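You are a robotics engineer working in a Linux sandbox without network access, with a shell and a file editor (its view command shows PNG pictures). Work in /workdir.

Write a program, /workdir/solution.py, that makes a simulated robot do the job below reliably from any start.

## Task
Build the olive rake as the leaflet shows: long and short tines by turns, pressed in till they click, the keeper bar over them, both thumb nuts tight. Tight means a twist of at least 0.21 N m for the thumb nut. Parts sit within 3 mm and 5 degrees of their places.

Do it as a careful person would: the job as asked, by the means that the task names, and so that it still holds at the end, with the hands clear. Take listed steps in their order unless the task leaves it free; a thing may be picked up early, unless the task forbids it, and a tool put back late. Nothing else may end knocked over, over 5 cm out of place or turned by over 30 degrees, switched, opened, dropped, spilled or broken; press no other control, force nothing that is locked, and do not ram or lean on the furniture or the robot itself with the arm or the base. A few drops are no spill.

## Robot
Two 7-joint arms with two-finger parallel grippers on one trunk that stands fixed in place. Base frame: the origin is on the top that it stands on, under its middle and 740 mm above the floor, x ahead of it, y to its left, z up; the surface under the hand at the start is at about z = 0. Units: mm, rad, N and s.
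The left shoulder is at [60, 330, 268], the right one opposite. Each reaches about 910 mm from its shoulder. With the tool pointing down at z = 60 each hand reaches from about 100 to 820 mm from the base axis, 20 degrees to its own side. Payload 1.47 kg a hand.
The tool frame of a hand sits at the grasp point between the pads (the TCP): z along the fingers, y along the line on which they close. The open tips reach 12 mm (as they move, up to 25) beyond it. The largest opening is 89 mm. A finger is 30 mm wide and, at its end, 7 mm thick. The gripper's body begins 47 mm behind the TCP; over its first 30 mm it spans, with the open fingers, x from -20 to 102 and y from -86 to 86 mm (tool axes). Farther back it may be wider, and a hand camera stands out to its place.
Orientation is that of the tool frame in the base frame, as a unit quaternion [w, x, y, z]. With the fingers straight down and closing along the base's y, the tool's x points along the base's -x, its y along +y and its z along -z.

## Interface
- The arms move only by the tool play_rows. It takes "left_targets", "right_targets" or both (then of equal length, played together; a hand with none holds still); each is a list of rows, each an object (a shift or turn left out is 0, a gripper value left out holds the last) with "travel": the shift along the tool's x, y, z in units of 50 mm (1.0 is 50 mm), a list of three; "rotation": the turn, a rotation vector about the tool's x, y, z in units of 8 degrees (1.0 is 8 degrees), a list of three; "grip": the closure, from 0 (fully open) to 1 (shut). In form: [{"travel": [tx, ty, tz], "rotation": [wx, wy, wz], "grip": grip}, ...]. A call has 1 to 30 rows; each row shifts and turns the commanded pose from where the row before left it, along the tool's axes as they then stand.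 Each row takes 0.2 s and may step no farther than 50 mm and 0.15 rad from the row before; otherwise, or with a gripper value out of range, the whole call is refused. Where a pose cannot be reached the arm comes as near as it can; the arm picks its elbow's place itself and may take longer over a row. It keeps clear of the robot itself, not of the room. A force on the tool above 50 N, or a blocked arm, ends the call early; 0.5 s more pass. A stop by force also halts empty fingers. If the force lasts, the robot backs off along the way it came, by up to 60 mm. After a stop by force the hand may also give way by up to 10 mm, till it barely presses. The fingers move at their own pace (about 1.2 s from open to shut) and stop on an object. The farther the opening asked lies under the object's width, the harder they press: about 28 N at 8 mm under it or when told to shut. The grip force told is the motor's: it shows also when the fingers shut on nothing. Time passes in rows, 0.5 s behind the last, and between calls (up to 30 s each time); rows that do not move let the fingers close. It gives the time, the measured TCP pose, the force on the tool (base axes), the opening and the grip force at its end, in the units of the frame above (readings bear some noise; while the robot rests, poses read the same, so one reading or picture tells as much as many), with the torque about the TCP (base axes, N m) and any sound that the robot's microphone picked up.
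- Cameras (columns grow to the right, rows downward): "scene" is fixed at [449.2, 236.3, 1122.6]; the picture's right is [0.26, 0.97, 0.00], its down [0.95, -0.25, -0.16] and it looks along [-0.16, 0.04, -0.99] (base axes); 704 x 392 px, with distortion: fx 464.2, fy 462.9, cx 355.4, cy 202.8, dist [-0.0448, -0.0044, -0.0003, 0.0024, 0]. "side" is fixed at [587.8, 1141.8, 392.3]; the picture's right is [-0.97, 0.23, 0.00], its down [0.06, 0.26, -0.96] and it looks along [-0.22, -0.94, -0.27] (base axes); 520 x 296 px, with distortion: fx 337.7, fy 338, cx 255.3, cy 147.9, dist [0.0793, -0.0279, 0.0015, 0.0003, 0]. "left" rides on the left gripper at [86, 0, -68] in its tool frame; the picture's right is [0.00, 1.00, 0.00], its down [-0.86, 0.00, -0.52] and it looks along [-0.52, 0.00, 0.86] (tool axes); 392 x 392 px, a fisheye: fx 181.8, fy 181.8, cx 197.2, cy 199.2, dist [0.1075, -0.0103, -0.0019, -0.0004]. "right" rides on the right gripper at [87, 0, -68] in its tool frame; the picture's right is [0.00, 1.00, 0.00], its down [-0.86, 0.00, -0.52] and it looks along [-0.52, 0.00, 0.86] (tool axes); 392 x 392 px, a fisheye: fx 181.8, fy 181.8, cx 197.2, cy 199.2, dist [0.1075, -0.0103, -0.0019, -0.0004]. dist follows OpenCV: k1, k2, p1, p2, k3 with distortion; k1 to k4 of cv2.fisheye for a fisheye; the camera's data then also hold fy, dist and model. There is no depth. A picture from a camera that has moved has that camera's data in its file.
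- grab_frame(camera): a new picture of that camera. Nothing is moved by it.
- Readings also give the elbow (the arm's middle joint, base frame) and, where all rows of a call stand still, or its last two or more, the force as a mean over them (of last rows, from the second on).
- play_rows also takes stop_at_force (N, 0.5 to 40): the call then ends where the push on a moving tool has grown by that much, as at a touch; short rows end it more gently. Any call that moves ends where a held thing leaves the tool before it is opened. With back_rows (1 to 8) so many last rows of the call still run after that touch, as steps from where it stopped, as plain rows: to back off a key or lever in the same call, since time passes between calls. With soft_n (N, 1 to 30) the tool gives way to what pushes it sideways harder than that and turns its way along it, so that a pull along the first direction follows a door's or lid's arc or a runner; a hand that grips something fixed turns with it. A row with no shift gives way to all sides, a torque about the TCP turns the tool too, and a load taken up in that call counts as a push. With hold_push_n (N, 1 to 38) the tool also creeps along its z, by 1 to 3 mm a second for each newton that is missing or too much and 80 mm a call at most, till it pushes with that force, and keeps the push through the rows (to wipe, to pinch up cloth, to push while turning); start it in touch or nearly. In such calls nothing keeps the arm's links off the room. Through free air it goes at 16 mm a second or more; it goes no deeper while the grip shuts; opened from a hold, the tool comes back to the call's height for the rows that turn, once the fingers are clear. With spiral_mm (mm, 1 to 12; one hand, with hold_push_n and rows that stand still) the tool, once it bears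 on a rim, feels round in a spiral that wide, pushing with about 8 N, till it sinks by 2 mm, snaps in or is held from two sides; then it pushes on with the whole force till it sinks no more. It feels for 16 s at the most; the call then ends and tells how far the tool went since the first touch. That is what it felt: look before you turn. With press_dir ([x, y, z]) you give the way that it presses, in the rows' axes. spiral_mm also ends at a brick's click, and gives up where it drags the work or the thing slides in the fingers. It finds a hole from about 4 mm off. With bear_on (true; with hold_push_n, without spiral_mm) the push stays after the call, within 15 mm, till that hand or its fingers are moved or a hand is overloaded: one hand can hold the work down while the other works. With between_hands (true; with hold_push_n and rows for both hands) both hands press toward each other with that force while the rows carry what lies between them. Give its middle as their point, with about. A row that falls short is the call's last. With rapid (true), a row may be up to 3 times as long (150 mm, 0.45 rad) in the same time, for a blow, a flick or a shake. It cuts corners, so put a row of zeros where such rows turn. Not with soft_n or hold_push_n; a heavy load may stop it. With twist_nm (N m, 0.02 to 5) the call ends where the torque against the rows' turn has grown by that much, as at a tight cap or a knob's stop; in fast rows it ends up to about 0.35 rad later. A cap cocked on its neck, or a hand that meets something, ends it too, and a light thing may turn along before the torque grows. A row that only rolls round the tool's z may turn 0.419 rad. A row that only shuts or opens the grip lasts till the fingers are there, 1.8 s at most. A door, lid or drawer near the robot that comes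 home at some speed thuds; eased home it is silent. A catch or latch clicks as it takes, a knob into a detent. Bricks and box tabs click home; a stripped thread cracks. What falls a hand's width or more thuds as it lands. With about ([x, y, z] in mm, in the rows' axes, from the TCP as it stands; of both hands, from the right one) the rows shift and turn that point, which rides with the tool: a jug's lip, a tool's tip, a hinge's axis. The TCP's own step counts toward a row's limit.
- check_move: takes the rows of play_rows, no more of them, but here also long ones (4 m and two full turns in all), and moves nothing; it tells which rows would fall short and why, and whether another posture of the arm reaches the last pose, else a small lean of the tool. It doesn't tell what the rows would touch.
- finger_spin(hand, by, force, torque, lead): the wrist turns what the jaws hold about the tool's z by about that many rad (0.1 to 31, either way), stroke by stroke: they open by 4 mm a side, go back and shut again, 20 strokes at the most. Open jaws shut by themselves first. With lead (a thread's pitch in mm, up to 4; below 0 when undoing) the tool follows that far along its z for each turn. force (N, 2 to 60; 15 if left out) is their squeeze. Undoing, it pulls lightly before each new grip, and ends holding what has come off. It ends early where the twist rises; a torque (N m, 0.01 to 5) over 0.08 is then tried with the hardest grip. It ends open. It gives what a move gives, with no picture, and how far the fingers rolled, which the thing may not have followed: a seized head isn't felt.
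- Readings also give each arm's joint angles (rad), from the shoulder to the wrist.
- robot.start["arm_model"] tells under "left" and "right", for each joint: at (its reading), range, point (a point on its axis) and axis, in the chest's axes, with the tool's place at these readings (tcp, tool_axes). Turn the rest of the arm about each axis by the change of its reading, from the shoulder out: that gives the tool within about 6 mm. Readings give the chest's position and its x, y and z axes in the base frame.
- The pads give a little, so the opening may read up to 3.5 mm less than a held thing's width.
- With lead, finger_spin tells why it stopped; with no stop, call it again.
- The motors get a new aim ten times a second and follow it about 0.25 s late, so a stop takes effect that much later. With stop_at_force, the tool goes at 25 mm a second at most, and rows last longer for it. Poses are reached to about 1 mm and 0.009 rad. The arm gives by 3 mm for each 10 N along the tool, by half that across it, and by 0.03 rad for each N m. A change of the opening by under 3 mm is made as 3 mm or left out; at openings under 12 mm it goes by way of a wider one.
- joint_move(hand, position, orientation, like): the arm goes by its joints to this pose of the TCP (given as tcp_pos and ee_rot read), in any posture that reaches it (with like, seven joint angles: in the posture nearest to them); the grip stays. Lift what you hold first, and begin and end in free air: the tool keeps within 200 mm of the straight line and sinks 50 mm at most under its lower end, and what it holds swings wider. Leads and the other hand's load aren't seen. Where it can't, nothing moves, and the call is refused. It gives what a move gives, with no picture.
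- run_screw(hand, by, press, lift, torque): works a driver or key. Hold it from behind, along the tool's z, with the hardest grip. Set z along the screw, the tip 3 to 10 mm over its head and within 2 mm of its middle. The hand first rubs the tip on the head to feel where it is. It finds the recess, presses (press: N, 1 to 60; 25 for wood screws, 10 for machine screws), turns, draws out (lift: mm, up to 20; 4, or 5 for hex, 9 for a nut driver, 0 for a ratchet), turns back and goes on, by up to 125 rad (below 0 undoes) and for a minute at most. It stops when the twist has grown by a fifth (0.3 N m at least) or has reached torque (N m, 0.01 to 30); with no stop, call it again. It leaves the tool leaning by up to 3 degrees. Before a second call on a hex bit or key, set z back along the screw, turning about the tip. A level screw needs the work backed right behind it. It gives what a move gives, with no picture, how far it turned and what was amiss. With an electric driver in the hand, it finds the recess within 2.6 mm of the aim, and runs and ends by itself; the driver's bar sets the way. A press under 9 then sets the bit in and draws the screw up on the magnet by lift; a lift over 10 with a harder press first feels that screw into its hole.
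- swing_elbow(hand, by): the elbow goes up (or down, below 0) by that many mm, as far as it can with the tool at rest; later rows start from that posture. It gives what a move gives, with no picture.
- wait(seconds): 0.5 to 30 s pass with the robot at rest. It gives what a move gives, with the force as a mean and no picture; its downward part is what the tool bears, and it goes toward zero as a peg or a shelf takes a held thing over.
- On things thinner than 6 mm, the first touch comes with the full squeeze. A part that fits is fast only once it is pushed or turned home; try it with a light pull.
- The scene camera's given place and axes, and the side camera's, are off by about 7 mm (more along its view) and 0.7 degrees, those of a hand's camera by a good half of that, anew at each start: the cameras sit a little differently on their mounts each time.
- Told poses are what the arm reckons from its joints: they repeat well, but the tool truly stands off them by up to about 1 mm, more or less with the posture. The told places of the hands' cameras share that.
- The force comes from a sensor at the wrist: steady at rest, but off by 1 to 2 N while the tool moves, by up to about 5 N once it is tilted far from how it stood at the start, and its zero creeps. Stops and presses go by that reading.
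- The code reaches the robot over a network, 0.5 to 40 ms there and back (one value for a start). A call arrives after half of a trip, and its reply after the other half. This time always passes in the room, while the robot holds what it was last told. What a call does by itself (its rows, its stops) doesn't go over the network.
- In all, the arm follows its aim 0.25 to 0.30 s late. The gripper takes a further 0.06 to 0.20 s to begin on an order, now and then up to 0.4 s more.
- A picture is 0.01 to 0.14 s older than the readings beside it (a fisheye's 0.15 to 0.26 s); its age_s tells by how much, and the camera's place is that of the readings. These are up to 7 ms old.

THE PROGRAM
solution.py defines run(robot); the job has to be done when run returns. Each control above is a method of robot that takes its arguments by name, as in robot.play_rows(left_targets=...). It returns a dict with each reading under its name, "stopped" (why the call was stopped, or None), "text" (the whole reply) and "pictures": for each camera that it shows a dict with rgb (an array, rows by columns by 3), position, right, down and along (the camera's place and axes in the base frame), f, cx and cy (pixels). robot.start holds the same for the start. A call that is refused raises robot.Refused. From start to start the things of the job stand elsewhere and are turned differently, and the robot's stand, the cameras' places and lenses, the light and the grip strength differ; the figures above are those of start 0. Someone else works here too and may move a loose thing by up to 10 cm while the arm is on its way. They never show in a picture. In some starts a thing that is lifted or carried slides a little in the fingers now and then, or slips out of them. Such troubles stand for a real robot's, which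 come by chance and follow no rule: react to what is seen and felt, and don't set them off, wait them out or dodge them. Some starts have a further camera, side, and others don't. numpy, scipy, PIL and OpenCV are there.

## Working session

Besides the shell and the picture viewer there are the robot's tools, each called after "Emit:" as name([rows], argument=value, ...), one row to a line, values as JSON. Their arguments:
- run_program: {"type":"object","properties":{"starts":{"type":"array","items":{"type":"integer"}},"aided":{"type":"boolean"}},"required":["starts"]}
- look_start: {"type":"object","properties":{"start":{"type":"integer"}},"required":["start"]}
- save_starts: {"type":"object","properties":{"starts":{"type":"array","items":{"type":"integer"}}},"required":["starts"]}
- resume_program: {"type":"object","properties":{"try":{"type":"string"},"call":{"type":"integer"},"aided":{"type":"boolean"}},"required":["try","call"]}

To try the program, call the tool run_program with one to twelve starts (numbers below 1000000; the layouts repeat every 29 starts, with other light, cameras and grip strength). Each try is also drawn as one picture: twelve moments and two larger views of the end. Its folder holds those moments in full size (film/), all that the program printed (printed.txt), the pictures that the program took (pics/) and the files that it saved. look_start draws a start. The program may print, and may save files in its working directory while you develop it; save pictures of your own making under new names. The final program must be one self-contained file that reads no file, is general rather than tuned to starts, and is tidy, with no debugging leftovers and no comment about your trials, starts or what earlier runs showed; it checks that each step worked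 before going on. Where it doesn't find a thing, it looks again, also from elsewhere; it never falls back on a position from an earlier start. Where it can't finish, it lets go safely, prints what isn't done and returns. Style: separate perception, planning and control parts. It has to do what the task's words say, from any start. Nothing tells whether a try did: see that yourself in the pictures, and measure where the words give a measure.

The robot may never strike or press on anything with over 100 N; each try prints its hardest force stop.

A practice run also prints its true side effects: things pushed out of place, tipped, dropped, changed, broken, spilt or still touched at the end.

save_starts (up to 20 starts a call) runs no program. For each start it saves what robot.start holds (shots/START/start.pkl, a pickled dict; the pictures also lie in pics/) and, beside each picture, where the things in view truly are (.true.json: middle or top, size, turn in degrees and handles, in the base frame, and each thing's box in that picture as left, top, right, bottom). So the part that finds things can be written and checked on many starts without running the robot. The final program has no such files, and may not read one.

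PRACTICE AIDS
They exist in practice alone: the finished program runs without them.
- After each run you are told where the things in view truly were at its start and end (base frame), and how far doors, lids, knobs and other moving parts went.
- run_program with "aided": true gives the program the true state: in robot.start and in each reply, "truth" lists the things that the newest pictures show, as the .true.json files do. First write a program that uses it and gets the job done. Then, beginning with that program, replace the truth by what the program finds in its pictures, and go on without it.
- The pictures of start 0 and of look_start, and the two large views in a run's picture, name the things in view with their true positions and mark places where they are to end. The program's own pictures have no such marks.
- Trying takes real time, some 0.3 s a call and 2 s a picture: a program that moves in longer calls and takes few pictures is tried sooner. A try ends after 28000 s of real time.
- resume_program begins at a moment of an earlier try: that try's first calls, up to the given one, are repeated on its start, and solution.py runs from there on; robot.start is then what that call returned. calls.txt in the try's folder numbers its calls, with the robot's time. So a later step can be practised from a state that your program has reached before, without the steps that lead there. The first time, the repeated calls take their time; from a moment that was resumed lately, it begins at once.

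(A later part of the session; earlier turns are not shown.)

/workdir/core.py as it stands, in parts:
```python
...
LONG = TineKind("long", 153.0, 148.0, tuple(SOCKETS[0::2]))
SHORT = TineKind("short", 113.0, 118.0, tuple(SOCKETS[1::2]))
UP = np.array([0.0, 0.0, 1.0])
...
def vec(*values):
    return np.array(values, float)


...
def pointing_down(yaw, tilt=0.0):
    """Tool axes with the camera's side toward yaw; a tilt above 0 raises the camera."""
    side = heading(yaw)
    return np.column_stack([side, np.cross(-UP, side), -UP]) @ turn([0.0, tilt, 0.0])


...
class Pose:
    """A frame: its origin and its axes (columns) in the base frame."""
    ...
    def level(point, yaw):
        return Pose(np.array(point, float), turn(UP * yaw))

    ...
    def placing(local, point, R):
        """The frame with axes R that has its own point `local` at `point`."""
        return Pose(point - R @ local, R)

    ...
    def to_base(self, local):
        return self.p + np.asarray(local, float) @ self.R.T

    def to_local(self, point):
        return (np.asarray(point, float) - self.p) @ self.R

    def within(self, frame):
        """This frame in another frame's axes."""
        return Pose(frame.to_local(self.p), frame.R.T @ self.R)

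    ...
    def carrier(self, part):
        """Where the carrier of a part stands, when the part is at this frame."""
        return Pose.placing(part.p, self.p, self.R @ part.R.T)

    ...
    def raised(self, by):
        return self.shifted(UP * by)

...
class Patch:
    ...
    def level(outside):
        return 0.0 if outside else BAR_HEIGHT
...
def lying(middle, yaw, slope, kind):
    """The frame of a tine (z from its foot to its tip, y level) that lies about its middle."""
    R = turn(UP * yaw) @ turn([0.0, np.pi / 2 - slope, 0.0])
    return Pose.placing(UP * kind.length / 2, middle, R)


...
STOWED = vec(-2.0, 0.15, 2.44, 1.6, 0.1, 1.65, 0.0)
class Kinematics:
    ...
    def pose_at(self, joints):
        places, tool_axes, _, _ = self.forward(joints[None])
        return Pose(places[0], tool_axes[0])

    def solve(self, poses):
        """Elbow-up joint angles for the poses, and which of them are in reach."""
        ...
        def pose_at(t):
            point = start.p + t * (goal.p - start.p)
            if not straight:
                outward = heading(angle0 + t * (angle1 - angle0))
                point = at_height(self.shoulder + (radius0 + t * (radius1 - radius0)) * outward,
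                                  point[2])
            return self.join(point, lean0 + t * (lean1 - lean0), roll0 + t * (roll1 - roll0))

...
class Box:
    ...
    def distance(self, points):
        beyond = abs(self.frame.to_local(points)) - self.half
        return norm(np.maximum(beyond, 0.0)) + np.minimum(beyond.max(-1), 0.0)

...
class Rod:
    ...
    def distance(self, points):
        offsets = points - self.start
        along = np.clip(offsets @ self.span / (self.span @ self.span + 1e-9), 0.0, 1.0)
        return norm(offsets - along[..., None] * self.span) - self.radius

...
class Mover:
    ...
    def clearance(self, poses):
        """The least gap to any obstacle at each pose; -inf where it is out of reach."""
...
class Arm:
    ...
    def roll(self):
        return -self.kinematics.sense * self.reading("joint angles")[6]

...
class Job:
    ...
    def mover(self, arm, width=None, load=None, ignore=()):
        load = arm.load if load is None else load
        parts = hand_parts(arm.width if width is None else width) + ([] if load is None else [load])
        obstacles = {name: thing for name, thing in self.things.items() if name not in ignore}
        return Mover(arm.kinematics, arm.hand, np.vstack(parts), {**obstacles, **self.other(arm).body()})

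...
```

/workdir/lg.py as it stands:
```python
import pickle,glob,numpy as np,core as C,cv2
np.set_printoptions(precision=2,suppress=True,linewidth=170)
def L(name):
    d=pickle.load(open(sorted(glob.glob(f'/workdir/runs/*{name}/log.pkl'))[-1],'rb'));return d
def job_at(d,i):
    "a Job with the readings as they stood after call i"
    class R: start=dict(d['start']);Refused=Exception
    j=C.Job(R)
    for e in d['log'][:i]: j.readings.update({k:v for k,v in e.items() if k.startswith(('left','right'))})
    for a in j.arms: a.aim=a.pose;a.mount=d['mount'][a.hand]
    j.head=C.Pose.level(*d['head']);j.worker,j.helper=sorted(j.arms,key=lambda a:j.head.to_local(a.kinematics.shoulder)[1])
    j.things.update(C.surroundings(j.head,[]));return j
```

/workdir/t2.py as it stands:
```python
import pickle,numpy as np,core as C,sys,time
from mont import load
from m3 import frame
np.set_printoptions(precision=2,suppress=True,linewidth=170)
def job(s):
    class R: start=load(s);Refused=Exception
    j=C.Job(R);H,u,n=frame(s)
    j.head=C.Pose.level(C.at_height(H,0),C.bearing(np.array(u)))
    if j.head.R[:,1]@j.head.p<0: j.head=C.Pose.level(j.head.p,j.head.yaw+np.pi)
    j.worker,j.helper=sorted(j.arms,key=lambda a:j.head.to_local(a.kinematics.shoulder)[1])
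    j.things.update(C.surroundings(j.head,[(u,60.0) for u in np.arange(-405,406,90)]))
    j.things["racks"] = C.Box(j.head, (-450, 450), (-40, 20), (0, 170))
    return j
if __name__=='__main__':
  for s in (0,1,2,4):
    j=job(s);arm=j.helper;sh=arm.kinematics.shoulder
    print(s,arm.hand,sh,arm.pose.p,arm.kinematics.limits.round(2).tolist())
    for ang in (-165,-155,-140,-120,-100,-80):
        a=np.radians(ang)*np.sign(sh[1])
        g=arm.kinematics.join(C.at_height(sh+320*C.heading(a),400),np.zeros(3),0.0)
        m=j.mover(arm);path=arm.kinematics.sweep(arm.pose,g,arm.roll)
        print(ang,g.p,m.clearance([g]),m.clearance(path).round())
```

```bash
cd /workdir && ls && cat x_drop.py && cat t8.py t9.py t10.py m3.py mont.py show.py; ls runs | tail -20
```

```text
__pycache__
build.sh
core.py
dev.py
keep
lg.py
m1.py
m2.py
m3.py
m4.py
mont.py
pics
runs
shots
show.py
solution.py
src
start0
t1.py
t10.py
t2.py
t3.py
t4.py
t5.py
t6.py
t7.py
t8.py
t9.py
v
x_drop.py

def run(robot):
    job = Job(robot)
    job.survey()
    arm = job.worker
    rng = np.random.default_rng(int(abs(robot.start["left_tcp_pos"][0]) * 10))
    keep_long = rng.random() < 0.5
    for kind in (LONG, SHORT):
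        if kind is LONG and keep_long:
            job.set_tines(LONG); continue
        side = np.sign(job.head.to_local(job.racks[kind][0])[0])
        for slot, socket in enumerate(sorted(kind.sockets, key=lambda u: -side * u)):
            if kind is SHORT and not keep_long: break
            foot = job.take_tine(kind, slot)
            start = job.head.to_local(arm.aim.to_base(foot))
            high = max(SOCKET_Z + 22.0, 290.0 - kind.grip)
            pose, path = arm.aim, []
            for place in [(start[0] - 8 * side, start[1], 70.0), (side * 205, -45, high), (socket, -45, high), (socket, 0, high)]:
                goal = Pose.placing(foot, job.head.to_base(place), pose.R)
                path += straight_line(pose, goal, 35.0); pose = goal
            rows = arm.rows(path); arm.aim = path[-1]; arm.load = None
            k = int(rng.integers(0, len(rows)))
            rows[k]["grip"] = 0.75
            arm.play(rows + [{"travel": [0, 0, 0]}] * 6)
            print("drop", kind.name, job.head.to_local(path[k].to_base(foot)).round())
            arm.move(Pose(at_height(arm.aim.p, 330.0), arm.aim.R))
    job.things["set tines"] = Box(job.head, (-120, 120), (-6, 6), (118, 255))
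    for u, n, dist in [(-170, -120, 400), (170, -120, 400), (0, -100, 380), (-100, -100, 300), (100, -100, 300), (250, -80, 300), (-250, -80, 300), (0, 80, 380)]:
        job.look_at(arm, job.head.to_base([u, n, 0]), dist)
    job.park(arm)
    job.look_from_afar()
from lg import *
import time
for nm in ['021_start3','021_start6','021_start8']:
    d=L(nm);H=C.Pose.level(*d['head']);seen={};views=[]
    es=[(i,e) for i,e in enumerate(d['log']) if e['call']=='grab_frame' and ('look_at' in e['stack'] or 'look_from_afar' in e['stack']) and 'survey' not in e['stack']]
    for i,e in es:
        cam,p=list(e['pictures'].items())[0];j=job_at(d,i)
        v=j.tidy(C.View(p)) if cam=='scene' else j.tidy(j.worker.view(p),j.worker)
        views.append(v)
        for t in e['truth']:
            if 'tine' in t['name'] and t['centre'][2]<60: seen[tuple(np.round(t['centre'],-1))]=t
    print(nm,len(views))
    for t in seen.values():
        kind=C.LONG if 'long' in t['name'] else C.SHORT;c=np.array(t['centre'])
        def vis(v):
            q=v.project(c).round().astype(int);return 0<=q[0]<392 and 0<=q[1]<392 and v.usable[max(0,q[1]-12):q[1]+12,max(0,q[0]-12):q[0]+12].min()>0
        vs=sorted([v for v in views[:-1] if vis(v)],key=lambda v:C.norm(v.position-c))
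        if len(vs)<2: print('  unseen',H.to_local(c).round());continue
        t0=time.time()
        # rough within 25 mm of the truth, as others lie near by
        P=C.Patch(vs[0],C.Pose.level(C.at_height(c,8),0),110,110,2.5)
        rough,sc=C.find_fallen_tine(vs[0],C.Pose.level(C.at_height(c,0),0),85,85,kind)
        f,fit=C.fit_fallen_tine(vs[:3],rough,kind)
        m=f.to_base(C.UP*kind.length/2)
        ds=C.find_fallen_tine(views[-1],C.Pose.level(C.at_height(c,0),0),85,85,kind)
        print('  ',H.to_local(c).round(),'tilt',t['tilt'],'| rough',round(sc,2),(rough.to_base(C.UP*kind.length/2)-c).round(),'| fit',round(fit,2),(m-c).round(1),round(np.degrees(np.arccos(f.R[2,2])),1),'| scene',round(ds[1],2),(ds[0].to_base(C.UP*kind.length/2)-c).round(),round(time.time()-t0,1))
from lg import *
from core import *
def fit_held_bar(view, bar, grip, r=4.8):
    us, ns = np.meshgrid(np.arange(-60.0, 164.0, 1.0), np.arange(-9.0, 9.1, 1.5))
    holes = np.r_[SOCKETS, STUDS]
    shape = ramp(r - np.hypot(abs(us[..., None] - holes).min(-1), ns), -1.2, 1.2).ravel()
    face = np.stack([us, ns, 0 * us + BAR_HEIGHT], -1).reshape(-1, 3)
    weights = 1 / norm(bar.to_base(face) - view.position) ** 3; weights/=weights.sum()
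    image = darkness(view.rgb)
    def frames(trials):
        R = turn(trials[:, 2:3] * vec(0, 1, 0))
        return grip + trials[:, :1] * vec(1, 0, 0) + trials[:, 1:2] * UP - R @ grip, R
    def score(trials):
        origin, R = frames(trials)
        pixels = view.project(bar.to_base(origin[:, None] + face @ R.transpose(0, 2, 1))).astype(np.float32)
        a, b = (x - (x @ weights)[..., None] for x in (cv2.remap(image, pixels, None, cv2.INTER_LINEAR), shape))
        return (a * b) @ weights / np.sqrt((a * a) @ weights * ((b * b) @ weights) + 1e-9)
    return climb(score, [8, 6, 0.1], rounds=8)
for nm,hp,tl in [('020_start87',[-143.6,0,68.9],14.99),('020_start89',[-142.9,0,68.],14.68),('020_start91',[-143.2,0,68.9],15.23)]:
    d=L(nm)
    for i,e in enumerate(d['log']):
        if e['call']=='grab_frame' and 'set_bar' in e['stack'][:3] and 'take_bar' not in e['stack']:
            j=job_at(d,i);arm=j.worker;p=list(e['pictures'].values())[0];v=View(p,arm.mount)
            held=Pose(np.array(hp),turn([0,np.radians(tl),0])@turn([np.pi,0,0]))
            bar=arm.pose.carrying(held)
            tr=[t for t in e['truth'] if 'bar' in t['name']]
            for r in (4.3,4.8,5.5):
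                o,f=fit_held_bar(v,bar,vec(150,0,6),r);print(nm,r,o[:2],np.degrees(o[2]).round(2),round(f,2),bar.to_local(tr[0]['centre']) if tr else '',tr[0]['tilt'] if tr else '')
            break
from lg import *
from core import *
ims=[]
for nm,hp,tl in [('020_start87',[-143.6,0,68.9],14.99),('020_start89',[-142.9,0,68.],14.68),('020_start91',[-143.2,0,68.9],15.23)]:
    d=L(nm)
    for i,e in enumerate(d['log']):
        if e['call']=='grab_frame' and 'set_bar' in e['stack'][:3] and 'take_bar' not in e['stack']:
            j=job_at(d,i);arm=j.worker;p=list(e['pictures'].values())[0];v=View(p,arm.mount)
            held=Pose(np.array(hp),turn([0,np.radians(tl),0])@turn([np.pi,0,0]))
            bar=arm.pose.carrying(held)
            S=6;im=cv2.resize((255*(p['rgb'][:,:,::-1]/255.)**.6).astype(np.uint8),None,fx=S,fy=S,interpolation=cv2.INTER_CUBIC)
            def line(P): cv2.polylines(im,[((v.project(bar.to_base(P))+.5)*S).astype(np.int32)],False,(255,255,0),1)
            for u in np.r_[SOCKETS,STUDS]: line([[u+5*np.cos(t),5*np.sin(t),12] for t in np.linspace(-1.57,1.57,12)])
            for z in (0,12): line(np.linspace([170,-16,z],[170,16,z],5))
            for n in (-16,16): line(np.linspace([170,n,12],[-170,n,12],30))
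            ims.append(im[195*S:330*S,157*S:237*S]);break
cv2.imwrite('v/out.png',np.hstack(ims))
from dev import *
from mont import load
import json
def truth(s): return json.load(open(f'shots/{s}/pics/000_scene.true.json'))['things']
def frame(s):
    h=[t for t in truth(s) if t['name']=='rake head'][0];H=V(*h['centre'][:2],0);y=A(h['yaw'])
    u=V(np.cos(y),np.sin(y),0);return H,u,np.cross([0,0,1.],u)
if __name__=='__main__':
  ims=[]
  for s in [0,1,2,4,5,10]:
    c=load(s)['pictures']['scene'];H,u,n=frame(s)
    im=warp(c,H,u,-n,(-1000,1000),(-600,500),2.5)[:,:,::-1].copy()
    for x in range(-1000,1000,100): cv2.line(im,(int((x+1000)/2.5),0),(int((x+1000)/2.5),999),(255,255,0) if x else (0,0,255),1)
    for z in range(-600,500,100): cv2.line(im,(0,int((600+z)/2.5)),(999,int((600+z)/2.5)),(255,255,0) if z else (0,0,255),1)
    ims.append(im)
  cv2.imwrite('v/a.png',np.vstack([np.hstack(ims[i:i+2]) for i in(0,2,4)]))
  for s in range(29):
    H,u,n=frame(s);f=lambda p:np.round([(V(*p[:2],0)-H)@u,(V(*p[:2],0)-H)@n]).astype(int).tolist()
    print(s,'L',f([60,330]),'R',f([60,-330]),'O',f([0,0]),[(t['name'][:5],f(t['centre']),int((t['yaw']-np.degrees(np.arctan2(u[1],u[0]))+90)%180-90) if 'nut' not in t['name'] else '') for t in truth(s) if t['name'] in('keeper bar','thumb nut','leaflet')])
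import pickle,cv2,numpy as np,sys
def load(s): return pickle.load(open(f'shots/{s}/start.pkl','rb'))
if __name__=='__main__':
    for g in range(5):
        ims=[]
        for s in range(g*6,g*6+6):
            if s<29:
                im=load(s)['pictures']['scene']['rgb'][:,:,::-1].copy()
                print(s,im.shape,list(load(s)['pictures']))
                im=cv2.resize(im,(704,392))
                cv2.putText(im,str(s),(5,25),0,1,(0,255,255),2)
            else: im=np.zeros((392,704,3),np.uint8)
            ims.append(im)
        cv2.imwrite(f'v/scene{g}.png',np.vstack([np.hstack(ims[i:i+2]) for i in (0,2,4)]))
import sys,cv2,numpy as np,glob
# show.py out scale cols files...
out,sc,cols=sys.argv[1],float(sys.argv[2]),int(sys.argv[3])
ims=[]
for f in sys.argv[4:]:
    crop=None
    if ':' in f:
        f,c=f.split(':'); crop=list(map(int,c.split(',')))
    im=cv2.imread(f)
    if crop: im=im[crop[1]:crop[3],crop[0]:crop[2]]
    im=cv2.resize(im,None,fx=sc,fy=sc,interpolation=cv2.INTER_CUBIC)
    cv2.putText(im,f.split('/')[-1][:-4],(3,14),0,.5,(0,255,255),1)
    ims.append(im)
H=max(i.shape[0] for i in ims);W=max(i.shape[1] for i in ims)
rows=(len(ims)+cols-1)//cols
o=np.zeros((H*rows,W*cols,3),np.uint8)
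for k,i in enumerate(ims): o[k//cols*H:k//cols*H+i.shape[0],k%cols*W:k%cols*W+i.shape[1]]=i
cv2.imwrite('v/'+out+'.png',o)
014_start0
016_start58
016_start59
016_start60
016_start62
017_start87
017_start88
017_start89
017_start91
018_start1
018_start4
019_start1
020_start87
020_start88
020_start89
020_start91
021_start3
021_start5
021_start6
021_start8
```

View /workdir/start0/pics/000_scene.png

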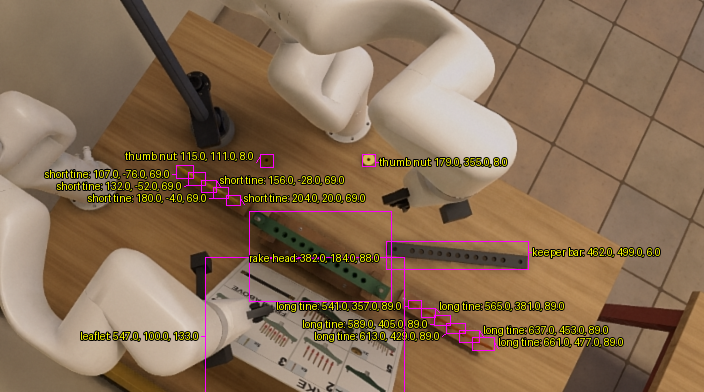

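```bash
cd /workdir && python - <<'E'
from lg import *
for nm in ['020_start88','021_start5']:
    d=L(nm);H=C.Pose.level(*d['head'])
    n=0
    for i,e in enumerate(d['log']):
        if e['call']=='play_rows' and e['stack'][1:3]==['shut','take_tine'] or (e['call']=='play_rows' and 'shut' in e['stack'] and 'take_tine' in e['stack']): n+=1
        if 'left the' in (e.get('stopped') or ''):
            j=job_at(d,i+1);h=j.worker.hand
            print(nm,'tine no',n,'call',i,e['stopped'][:150])
            for k in range(i-3,i+1):
                x=d['log'][k];print('   ',x['clock'],x['stack'][1:5],x['kw'],H.to_local(x[h+'_tcp_pos']),x[h+'_width'])
E
cat runs/020_start88/printed.txt | head -20; cat runs/021_start5/printed.txt | head -20; cat t7.py | head -40
```

```text
020_start88 tine no 8 call 179 stopped in row 14 (left hand): the held thing left the tool; the commanded pose is now the measured one
    208.4 ['follow', 'shift', 'centre', 'take_tine'] {'left_targets': 1} [276.22  -8.45 130.3 ] 22.1
    209.8 ['shut', 'take_tine', 'set_tines', 'run'] {'left_targets': 1} [276.22  -8.45 130.2 ] 6.3
    211.1 ['follow', 'shift', 'take_tine', 'set_tines'] {'left_targets': 4} [275.73  -8.52 160.1 ] 6.3
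    214.5 ['follow', 'go', 'carry_tine', 'set_tines'] {'left_targets': 14} [ 44.49  -0.33 251.7 ] 0.0
021_start5 tine no 6 call 138 stopped in row 13 (right hand): the held thing left the tool; the commanded pose is now the measured one
    163.6 ['follow', 'shift', 'centre', 'take_tine'] {'right_targets': 1} [-403.87  -11.07  159.9 ] 22.1
    164.9 ['shut', 'take_tine', 'set_tines', 'run'] {'right_targets': 1} [-404.72  -10.37  160.  ] 6.4
    166.3 ['follow', 'shift', 'take_tine', 'set_tines'] {'right_targets': 4} [-403.8   -10.15  190.5 ] 6.4
    169.2 ['follow', 'go', 'carry_tine', 'set_tines'] {'right_targets': 20} [-39.04 -45.29 289.8 ] 0.0
head at [310.4 112.4], -135.07 deg; misfit 0.18 px
long [[-234.8, -268.8, -302.8, -336.8, -370.8, -404.8], [-10.0, -10.0, -10.0, -10.0, -10.0, -10.0]]
short [[242.1, 276.1, 310.1, 344.1, 378.1], [-8.8, -8.8, -8.8, -8.8, -8.8]]
long -110.0 depth 17.0 [8.6, 11.7, 14.1] heard: snap
long -66.0 depth 17.2 [8.8, 12.1, 15.0] heard: snap
long -22.0 depth 16.9 [8.7, 12.1, 15.3, 18.3] heard: snap
long 22.0 depth 16.8 [8.8, 12.3, 15.6, 19.0, 22.3, 23.5] heard: snap
long 66.0 depth 17.1 [9.5, 12.7, 16.4, 18.0, 22.4] heard: snap
long 110.0 depth 17.0 [9.4, 12.8, 16.4, 19.9, 20.9] heard: snap
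short 88.0 depth 15.9 [10.0, 13.7, 17.7, 21.6, 22.4] heard: snap
  STOP 180 stopped in row 14 (left hand): the held thing left the tool; the commanded pose is now the measured one
Traceback (most recent call last):
  File "solution.py", line 1473, in run
    try: _run(W())
         ~~~~^^^^^
  File "solution.py", line 1438, in run
    job.set_tines(SHORT)
    ~~~~~~~~~~~~~^^^^^^^
  File "solution.py", line 1160, in set_tines
    self.carry_tine(kind, foot, socket)
head at [ 312.1 -112.7], -45.28 deg; misfit 0.21 px
long [[-234.5, -268.5, -302.5, -336.5, -370.5, -404.5], [-10.7, -10.7, -10.7, -10.7, -10.7, -10.7]]
short [[242.3, 276.3, 310.3, 344.3, 378.3], [-8.1, -8.1, -8.1, -8.1, -8.1]]
long -110.0 depth 17.1 [9.5, 13.3, 16.3] heard: snap
long -66.0 depth 17.2 [9.1, 12.7, 16.4, 19.9, 22.6] heard: snap
long -22.0 depth 16.9 [9.3, 12.5, 15.0] heard: snap
long 22.0 depth 16.7 [9.0, 12.4, 15.7, 19.1, 22.4, 24.0, 27.0] heard: snap
long 66.0 depth 16.9 [9.2, 12.3, 14.6] heard: snap
  STOP 139 stopped in row 13 (right hand): the held thing left the tool; the commanded pose is now the measured one
Traceback (most recent call last):
  File "solution.py", line 1504, in run
    try: _run(W())
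         ~~~~^^^^^
  File "solution.py", line 1452, in run
    job.set_tines(LONG); continue
    ~~~~~~~~~~~~~^^^^^^
  File "solution.py", line 1160, in set_tines
    self.carry_tine(kind, foot, socket)
    ~~~~~~~~~~~~~~~^^^^^^^^^^^^^^^^^^^^
  File "solution.py", line 1131, in carry_tine
from lg import *
import time
for nm in ['016_start58','016_start59','016_start60','016_start62','020_start87','020_start88','020_start89','020_start91','021_start5','021_start6']:
    d=L(nm);k=0;out=[]
    for i,e in enumerate(d['log']):
        if e['call']=='grab_frame' and 'carry_tine' in e['stack'] and k<6:
            hand,p=list(e['pictures'].items())[0]
            j=job_at(d,i);arm=j.worker
            v=C.View(p,arm.mount)
            f,fit=C.fit_held_tine(v,arm.pose,C.vec(0,0,148),C.LONG);out.append((round(f[0],1),round(fit,2)))
            k+=1
    print(nm,np.array(out).T)
```

```bash
cd /workdir && cp -r src keep/src_021 && cat > t11.py <<'E'
from t2 import *
from core import *
# erecting a tine in the rack: which holds are feasible?
seen=set()
for s in range(29):
    j=job(s);key=tuple(np.round(j.head.to_local(j.worker.kinematics.shoulder)[:2],-1))+(j.worker.hand,)
    if key in seen: continue
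    seen.add(key);print(s,key)
    del j.things['racks'];arm=j.worker
    # helper stowed
    h=j.helper;P=h.kinematics.pose_at(STOWED);j.readings[h.hand+'_joint angles']=STOWED;j.readings[h.hand+'_tcp_pos']=P.p;j.readings[h.hand+'_ee_rot']=np.roll(Rotation.from_matrix(P.R).as_quat(),1)
    for kind,u0,side in((LONG,235,-1),(SHORT,242,1)):
        us=side*(u0+34*np.arange(len(kind.sockets)))
        j.things["rack",kind]=Box(j.head,(us.min()-30,us.max()+30),(-32,12),(0,30))
        for k,u in enumerate(us[1:]):
            f=j.head.to_base([u,-10,12]);j.things['tine',kind,k]=Rod(f,f+UP*(kind.length-4),4.5)
    j.things['set']=Box(j.head,(-114,114),(-4,4),(118,253))
    for kind,u0,side in((LONG,235,-1),(SHORT,242,1)):
        foot=j.head.to_base([side*u0,-10,12])
        for end in (0,np.pi):
            out=[]
            for t in (-25,-15,0,15,25,40):
                tine=lying(vec(0,0,5),0.0,0.0,kind)
                R=pointing_down(np.pi+end,np.radians(t))
                hold=Pose.placing(vec(0,0,22),tine.to_base(UP*(kind.length-20)),R)
                held=tine.within(hold)
                yaws=np.arange(24)*np.pi/12
                poses=[Pose.level(foot,y).carrier(held) for y in yaws]
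                g=np.minimum(j.mover(arm,22.0).clearance(poses),j.mover(arm,22.0).clearance([p.raised(35) for p in poses]))
                out.append(f'{t}:{(g>5).sum()}/{g.max():.0f}')
            print('  ',kind.name,'cam at','foot' if end==0 else 'tip ',out)
E
python t11.py
```

```text
0 (np.float64(120.0), np.float64(-330.0), 'left')
   long cam at foot ['-25:0/-inf', '-15:4/12', '0:4/14', '15:4/12', '25:4/10', '40:5/13']
   long cam at tip  ['-25:5/12', '-15:5/12', '0:3/12', '15:1/5', '25:0/4', '40:0/-8']
   short cam at foot ['-25:0/-inf', '-15:0/-inf', '0:3/12', '15:1/6', '25:1/6', '40:3/8']
   short cam at tip  ['-25:1/6', '-15:1/6', '0:0/-1', '15:0/-8', '25:0/-inf', '40:0/-inf']
1 (np.float64(20.0), np.float64(-330.0), 'left')
   long cam at foot ['-25:0/-inf', '-15:3/12', '0:3/12', '15:3/12', '25:3/10', '40:5/13']
   long cam at tip  ['-25:5/12', '-15:3/12', '0:1/8', '15:0/1', '25:0/1', '40:0/-12']
   short cam at foot ['-25:0/-inf', '-15:0/-inf', '0:1/5', '15:0/4', '25:0/4', '40:1/5']
   short cam at tip  ['-25:0/4', '-15:0/-4', '0:0/-13', '15:0/-12', '25:0/-inf', '40:0/-inf']
2 (np.float64(-120.0), np.float64(-330.0), 'right')
   long cam at foot ['-25:0/-inf', '-15:2/12', '0:1/8', '15:1/6', '25:1/6', '40:3/13']
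   long cam at tip  ['-25:1/6', '-15:1/6', '0:0/-1', '15:0/-4', '25:0/-2', '40:0/-18']
   short cam at foot ['-25:0/-inf', '-15:0/-inf', '0:4/14', '15:4/12', '25:4/10', '40:4/11']
   short cam at tip  ['-25:4/10', '-15:3/12', '0:2/12', '15:1/5', '25:0/-inf', '40:0/-inf']
4 (np.float64(-20.0), np.float64(-330.0), 'right')
   long cam at foot ['-25:0/-inf', '-15:0/-0', '0:0/-3', '15:1/12', '25:1/12', '40:3/13']
   long cam at tip  ['-25:2/12', '-15:2/12', '0:0/-16', '15:0/-6', '25:0/-12', '40:0/-23']
   short cam at foot ['-25:0/-inf', '-15:0/-inf', '0:3/12', '15:3/12', '25:3/10', '40:4/11']
   short cam at tip  ['-25:4/10', '-15:3/12', '0:1/8', '15:0/1', '25:0/-inf', '40:0/-inf']
```

```bash
cd /workdir && cat > t12.py <<'E'
from t2 import *
from core import *
for s in (0,4):
    j=job(s);del j.things['racks'];arm=j.worker
    h=j.helper;P=h.kinematics.pose_at(STOWED);j.readings[h.hand+'_joint angles']=STOWED;j.readings[h.hand+'_tcp_pos']=P.p;j.readings[h.hand+'_ee_rot']=np.roll(Rotation.from_matrix(P.R).as_quat(),1)
    print(arm.kinematics.limits.T)
    for kind,u0,side in((LONG,235,-1),(SHORT,242,1)):
        foot=j.head.to_base([side*u0,-10,12]);t=25
        tine=lying(vec(0,0,5),0.0,0.0,kind)
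        hold=Pose.placing(vec(0,0,22),tine.to_base(UP*(kind.length-20)),pointing_down(np.pi,np.radians(t)))
        held=tine.within(hold)
        poses=[Pose.level(foot,j.head.yaw+y).carrier(held) for y in np.arange(12)*np.pi/6]
        q,ok=arm.kinematics.solve(poses);m=j.mover(arm,22.0);g=m.clearance(poses)
        for p,a,b,c in zip(poses,q,ok,g):
            worst=min(m.obstacles,key=lambda k:m.obstacles[k].distance(p.to_base(m.shape)).min())
            if (p.R[:,2]@j.head.R)[1]>-0.3: print(s,kind.name,(p.R[:,2]@j.head.R).round(1),a,b,round(c),worst) if np.isfinite(c) else print(s,kind.name,(p.R[:,2]@j.head.R).round(1),a,b)
E
python t12.py
```

```text
[[-3.05 -2.02 -3.05 -0.05 -3.05 -1.66 -3.05]
 [ 3.05  2.06  3.05  3.16  3.05  3.11  3.05]]
0 long [ 0.9  0.  -0.4] [-0.34  1.16  0.    0.7   0.56  2.3   0.59] True 62 head
0 long [ 0.8  0.5 -0.4] [-0.47  0.71  0.    1.5   0.77  1.81  0.66] True 56 head
0 long [ 0.5  0.8 -0.4] [-0.54  0.38  0.    2.05  1.08  1.41  0.69] True 50 head
0 long [ 0.   0.9 -0.4] [-0.47  0.08  0.    2.48  1.57  1.04  0.65] True 45 head
0 long [-0.5  0.8 -0.4] [-0.2  -0.12  0.    2.68  2.41  0.64  0.42] True 29 head
0 long [-0.8  0.5 -0.4] [ 0.02 -0.13  0.    2.68 -2.66  0.58 -0.29] True 1 ('stud', -152.0)
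0 long [-0.9  0.  -0.4] [ 0.31  0.02  0.    2.55 -1.72  0.95 -0.63] True -13 head
0 short [ 0.9  0.  -0.4] [0.46 0.11 0.   2.58 1.09 1.32 0.45] True -13 head's neck
0 short [ 0.8  0.5 -0.4] [ 0.51 -0.22  0.    2.96  1.62  1.07  0.45] True -14 head
0 short [ 0.5  0.8 -0.4] [ 1.15 -2.07  0.    3.89  0.63  0.24  2.46] False
0 short [ 0.   0.9 -0.4] [ 1.47 -0.47  0.    3.14 -2.22  0.81 -0.4 ] True 37 mast plate
0 short [-0.5  0.8 -0.4] [ 1.81 -0.1   0.    2.84 -1.41  1.16 -0.44] True 6 mast plate
0 short [-0.8  0.5 -0.4] [ 1.78  0.2   0.    2.44 -0.96  1.4  -0.45] True -18 mast neck
0 short [-0.9  0.  -0.4] [ 1.64  0.45  0.    2.05 -0.64  1.64 -0.41] True 21 mast plate
[[-3.05 -2.02 -3.05 -0.05 -3.05 -1.66 -3.05]
 [ 3.05  2.06  3.05  3.16  3.05  3.11  3.05]]
4 long [ 0.9 -0.  -0.4] [ 1.76  0.58  0.    1.71 -0.56  1.87 -0.46] True 17 mast plate
4 long [ 0.8  0.5 -0.4] [ 1.92  0.31  0.    2.14 -0.84  1.58 -0.55] True -43 mast
4 long [ 0.5  0.8 -0.4] [ 1.98  0.    0.    2.57 -1.21  1.28 -0.6 ] True -39 mast
4 long [-0.   0.9 -0.4] [ 1.8  -0.36  0.    2.93 -1.79  0.91 -0.62] True -8 mast plate
4 long [-0.5  0.8 -0.4] [ 1.48  0.23  0.    3.16  0.16 -1.38 -3.1 ] False
4 long [-0.8  0.5 -0.4] [ 1.03 -0.43  0.    2.98  1.99  0.79  0.6 ] True 1 ('stud', -152.0)
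4 long [-0.9  0.  -0.4] [ 0.76 -0.08  0.    2.66  1.31  1.22  0.6 ] True -13 head
4 short [ 0.9 -0.  -0.4] [ 0.61  0.07  0.    2.63 -1.53  1.1  -0.49] True -13 head's neck
4 short [ 0.8  0.5 -0.4] [ 0.34 -0.16  0.    2.88 -2.36  0.81 -0.32] True -14 head
4 short [ 0.5  0.8 -0.4] [-0.15  0.5   0.    2.97 -0.38 -1.44  3.01] False
4 short [-0.   0.9 -0.4] [-0.36 -0.02  0.    2.75  1.78  1.    0.45] True 48 head
4 short [-0.5  0.8 -0.4] [-0.46  0.25  0.    2.38  1.18  1.29  0.53] True 52 head
4 short [-0.8  0.5 -0.4] [-0.39  0.53  0.    1.93  0.8   1.59  0.53] True 55 head
4 short [-0.9  0.  -0.4] [-0.24  0.79  0.    1.46  0.52  1.92  0.44] True 56 ('leaflet', np.int64(315))
```

```bash
cd /workdir && python - <<'E'
from lg import *
d=L('020_start87');h=job_at(d,1).worker.hand
k=0
for i,e in enumerate(d['log']):
    if 'press_tine' in e['stack'] and k<24:
        k+=1;print(e['stack'][:3],e['kw'],e[h+'_tcp_pos'][2],e[h+'_wrist_force'],e[h+'_width'],(e.get('stopped') or '')[:20], 'snap' if 'snap' in e.get('text','') else '')
k=0
for i,e in enumerate(d['log']):
    if 'tighten_nut' in e['stack']:
        k+=1
        if k<5 or 66<k<78: print(e['clock'],e['stack'][:2],e['kw'],e[h+'_tcp_pos'][2],e[h+'_wrist_force'],e[h+'_moment'],e[h+'_width'],(e.get('stopped') or '')[:60])
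E
grep -h "in hand\|depth\|stroke" runs/020_start*/printed.txt | grep -v "^long\|^short"
```

```text
['play', 'follow', 'shift'] {'left_targets': 1} 274.0 [0.1, 0.1, -0.1] 6.4  
['play', 'follow', 'shift'] {'left_targets': 8, 'stop_at_force': 4.0} 249.7 [0.2, 0.2, 0.6] 6.4 stopped in row 8 (le 
['play', 'follow', 'shift'] {'left_targets': 2} 249.5 [-0.6, -0.4, 8.8] 6.4  
['play', 'follow', 'shift'] {'left_targets': 1} 249.3 [-1.1, 0.1, 12.0] 6.4  
['play', 'follow', 'shift'] {'left_targets': 1} 249.3 [-1.4, -0.2, 15.2] 6.4  
['play', 'follow', 'shift'] {'left_targets': 1} 249.3 [-2.1, 0.4, 18.5] 6.4  
['play', 'follow', 'shift'] {'left_targets': 1} 249.2 [-2.1, 0.2, 20.1] 6.4  
['play', 'follow', 'shift'] {'left_targets': 1} 249.1 [-2.1, 0.6, 23.1] 6.4  
['play', 'follow', 'shift'] {'left_targets': 1} 248.0 [-4.7, 1.3, 25.6] 6.4  snap
['play', 'follow', 'press_tine'] {'left_targets': 3} 247.8 [0.5, -0.8, 0.5] 6.4  
['play', 'open', 'press_tine'] {'left_targets': 1} 247.4 [0.3, 0.0, 0.1] 22.1  
['play', 'follow', 'go'] {'left_targets': 2} 294.5 [0.0, -0.1, 0.2] 22.1  
['play', 'follow', 'shift'] {'left_targets': 1} 273.4 [0.1, -0.2, 0.2] 6.4  
['play', 'follow', 'shift'] {'left_targets': 1} 273.1 [-0.1, -0.2, 0.2] 6.4  
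['play', 'follow', 'shift'] {'left_targets': 8, 'stop_at_force': 4.0} 249.5 [0.0, -0.2, 1.0] 6.4 stopped in row 8 (le 
['play', 'follow', 'shift'] {'left_targets': 2} 249.4 [-1.0, -0.3, 8.9] 6.4  
['play', 'follow', 'shift'] {'left_targets': 1} 249.4 [-1.6, 0.5, 12.1] 6.4  
['play', 'follow', 'shift'] {'left_targets': 1} 249.3 [-1.8, 0.3, 15.2] 6.4  
['play', 'follow', 'shift'] {'left_targets': 1} 249.2 [-2.3, 0.5, 18.6] 6.4  
['play', 'follow', 'shift'] {'left_targets': 1} 248.9 [-2.4, 1.3, 21.8] 6.4  snap
['play', 'follow', 'press_tine'] {'left_targets': 3} 248.3 [-0.5, 0.8, 2.6] 6.4  
['play', 'open', 'press_tine'] {'left_targets': 1} 247.8 [0.0, 0.2, -0.2] 22.1  
['play', 'follow', 'go'] {'left_targets': 2} 295.2 [0.2, 0.2, -0.3] 22.1  
['play', 'follow', 'shift'] {'left_targets': 1} 274.3 [0.4, -0.2, 0.0] 6.4  
382.1 ['play', 'tighten_nut'] {'left_targets': 4} 180.6 [-0.7, 0.4, 0.6] [-0.02, -0.03, -0.01] 29.1 
384.0 ['play', 'regrip'] {'left_targets': 5} 180.2 [-0.2, -0.1, 0.3] [-0.04, -0.03, -0.01] 38.4 
385.6 ['play', 'regrip'] {'left_targets': 2} 181.1 [0.0, 0.1, 0.5] [-0.05, 0.02, 0.01] 29.1 
387.9 ['play', 'tighten_nut'] {'left_targets': 9, 'twist_nm': 0.12} 180.8 [0.8, -0.2, 0.1] [0.01, 0.01, -0.02] 29.1 
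510.6 ['play', 'tighten_nut'] {'left_targets': 9, 'twist_nm': 0.12} 174.5 [0.4, 0.5, -0.9] [-0.05, -0.06, -0.01] 27.5 
513.3 ['play', 'regrip'] {'left_targets': 5} 174.2 [0.1, -0.1, 0.1] [-0.01, 0.02, 0.0] 39.2 
514.6 ['play', 'regrip'] {'left_targets': 1} 174.2 [0.5, 0.1, 0.1] [0.02, 0.0, -0.01] 27.5 
517.2 ['play', 'tighten_nut'] {'left_targets': 9, 'twist_nm': 0.12} 173.9 [0.3, 0.0, -0.2] [0.06, 0.1, 0.02] 27.5 
519.1 ['play', 'regrip'] {'left_targets': 5} 174.5 [0.0, 0.3, 0.3] [-0.07, -0.01, 0.0] 39.2 
521.0 ['play', 'regrip'] {'left_targets': 1} 174.0 [1.1, 0.0, 0.1] [-0.02, -0.02, 0.03] 27.5 
523.0 ['play', 'tighten_nut'] {'left_targets': 9, 'twist_nm': 0.12} 173.8 [-0.6, 0.1, 0.0] [0.1, -0.02, -0.08] 27.5 stopped in row 8 (left hand): the torque grew by the amount 
523.8 ['play', 'tighten_nut'] {'left_targets': 1} 173.8 [-0.2, -0.8, 0.0] [-0.04, 0.06, 0.37] 27.5 
524.9 ['play', 'open'] {'left_targets': 1} 173.8 [0.1, -0.1, -0.2] [-0.01, 0.02, 0.0] 41.9 
526.0 ['play', 'follow'] {'left_targets': 3} 173.7 [-0.1, 0.0, 0.2] [-0.03, -0.03, -0.01] 41.9 
527.3 ['play', 'follow'] {'left_targets': 4} 320.1 [-0.1, -0.3, 0.0] [0.03, -0.01, 0.0] 41.9 
  in hand [ 0.6  0.  31. ] [-0.1 -0.2 31. ]
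  depth 10.2 [-0.6  0.4  0.2]
  stroke 23 [-0.07, 0.38]
  in hand [ 0.5  0.  29.7] [ 1.7  0.8 29.7]
  depth 10.0 [-0.5  0.4  0.3]
  stroke 23 [-0.15, 0.26, 0.35]
  in hand [-0.4  0.  30.6] [ 1.6 -0.7 30.6]
  depth 10.5 [-0.6 -0.1  0.5]
  stroke 23 [-0.18, 0.25, 0.36]
  in hand [-1.   0.  30.4] [-0.3  1.2 30.4]
  depth 10.4 [-0.5 -0.1  0.4]
  stroke 23 [-0.16, 0.36]
  in hand [-0.4  0.  30.6] [-1.6  1.4 30.6]
  depth 10.4 [ 0.5  0.4 -0.1]
  stroke 23 [-0.12, 0.27, 0.44]
  in hand [ 0.5  0.  31. ] [ 0.3 -0.5 31. ]
  depth 10.4 [-0.4 -0.1 -0.4]
  stroke 23 [-0.12, 0.26, 0.15, 0.09, 0.01, 0.03, 0.31, 0.47]
```

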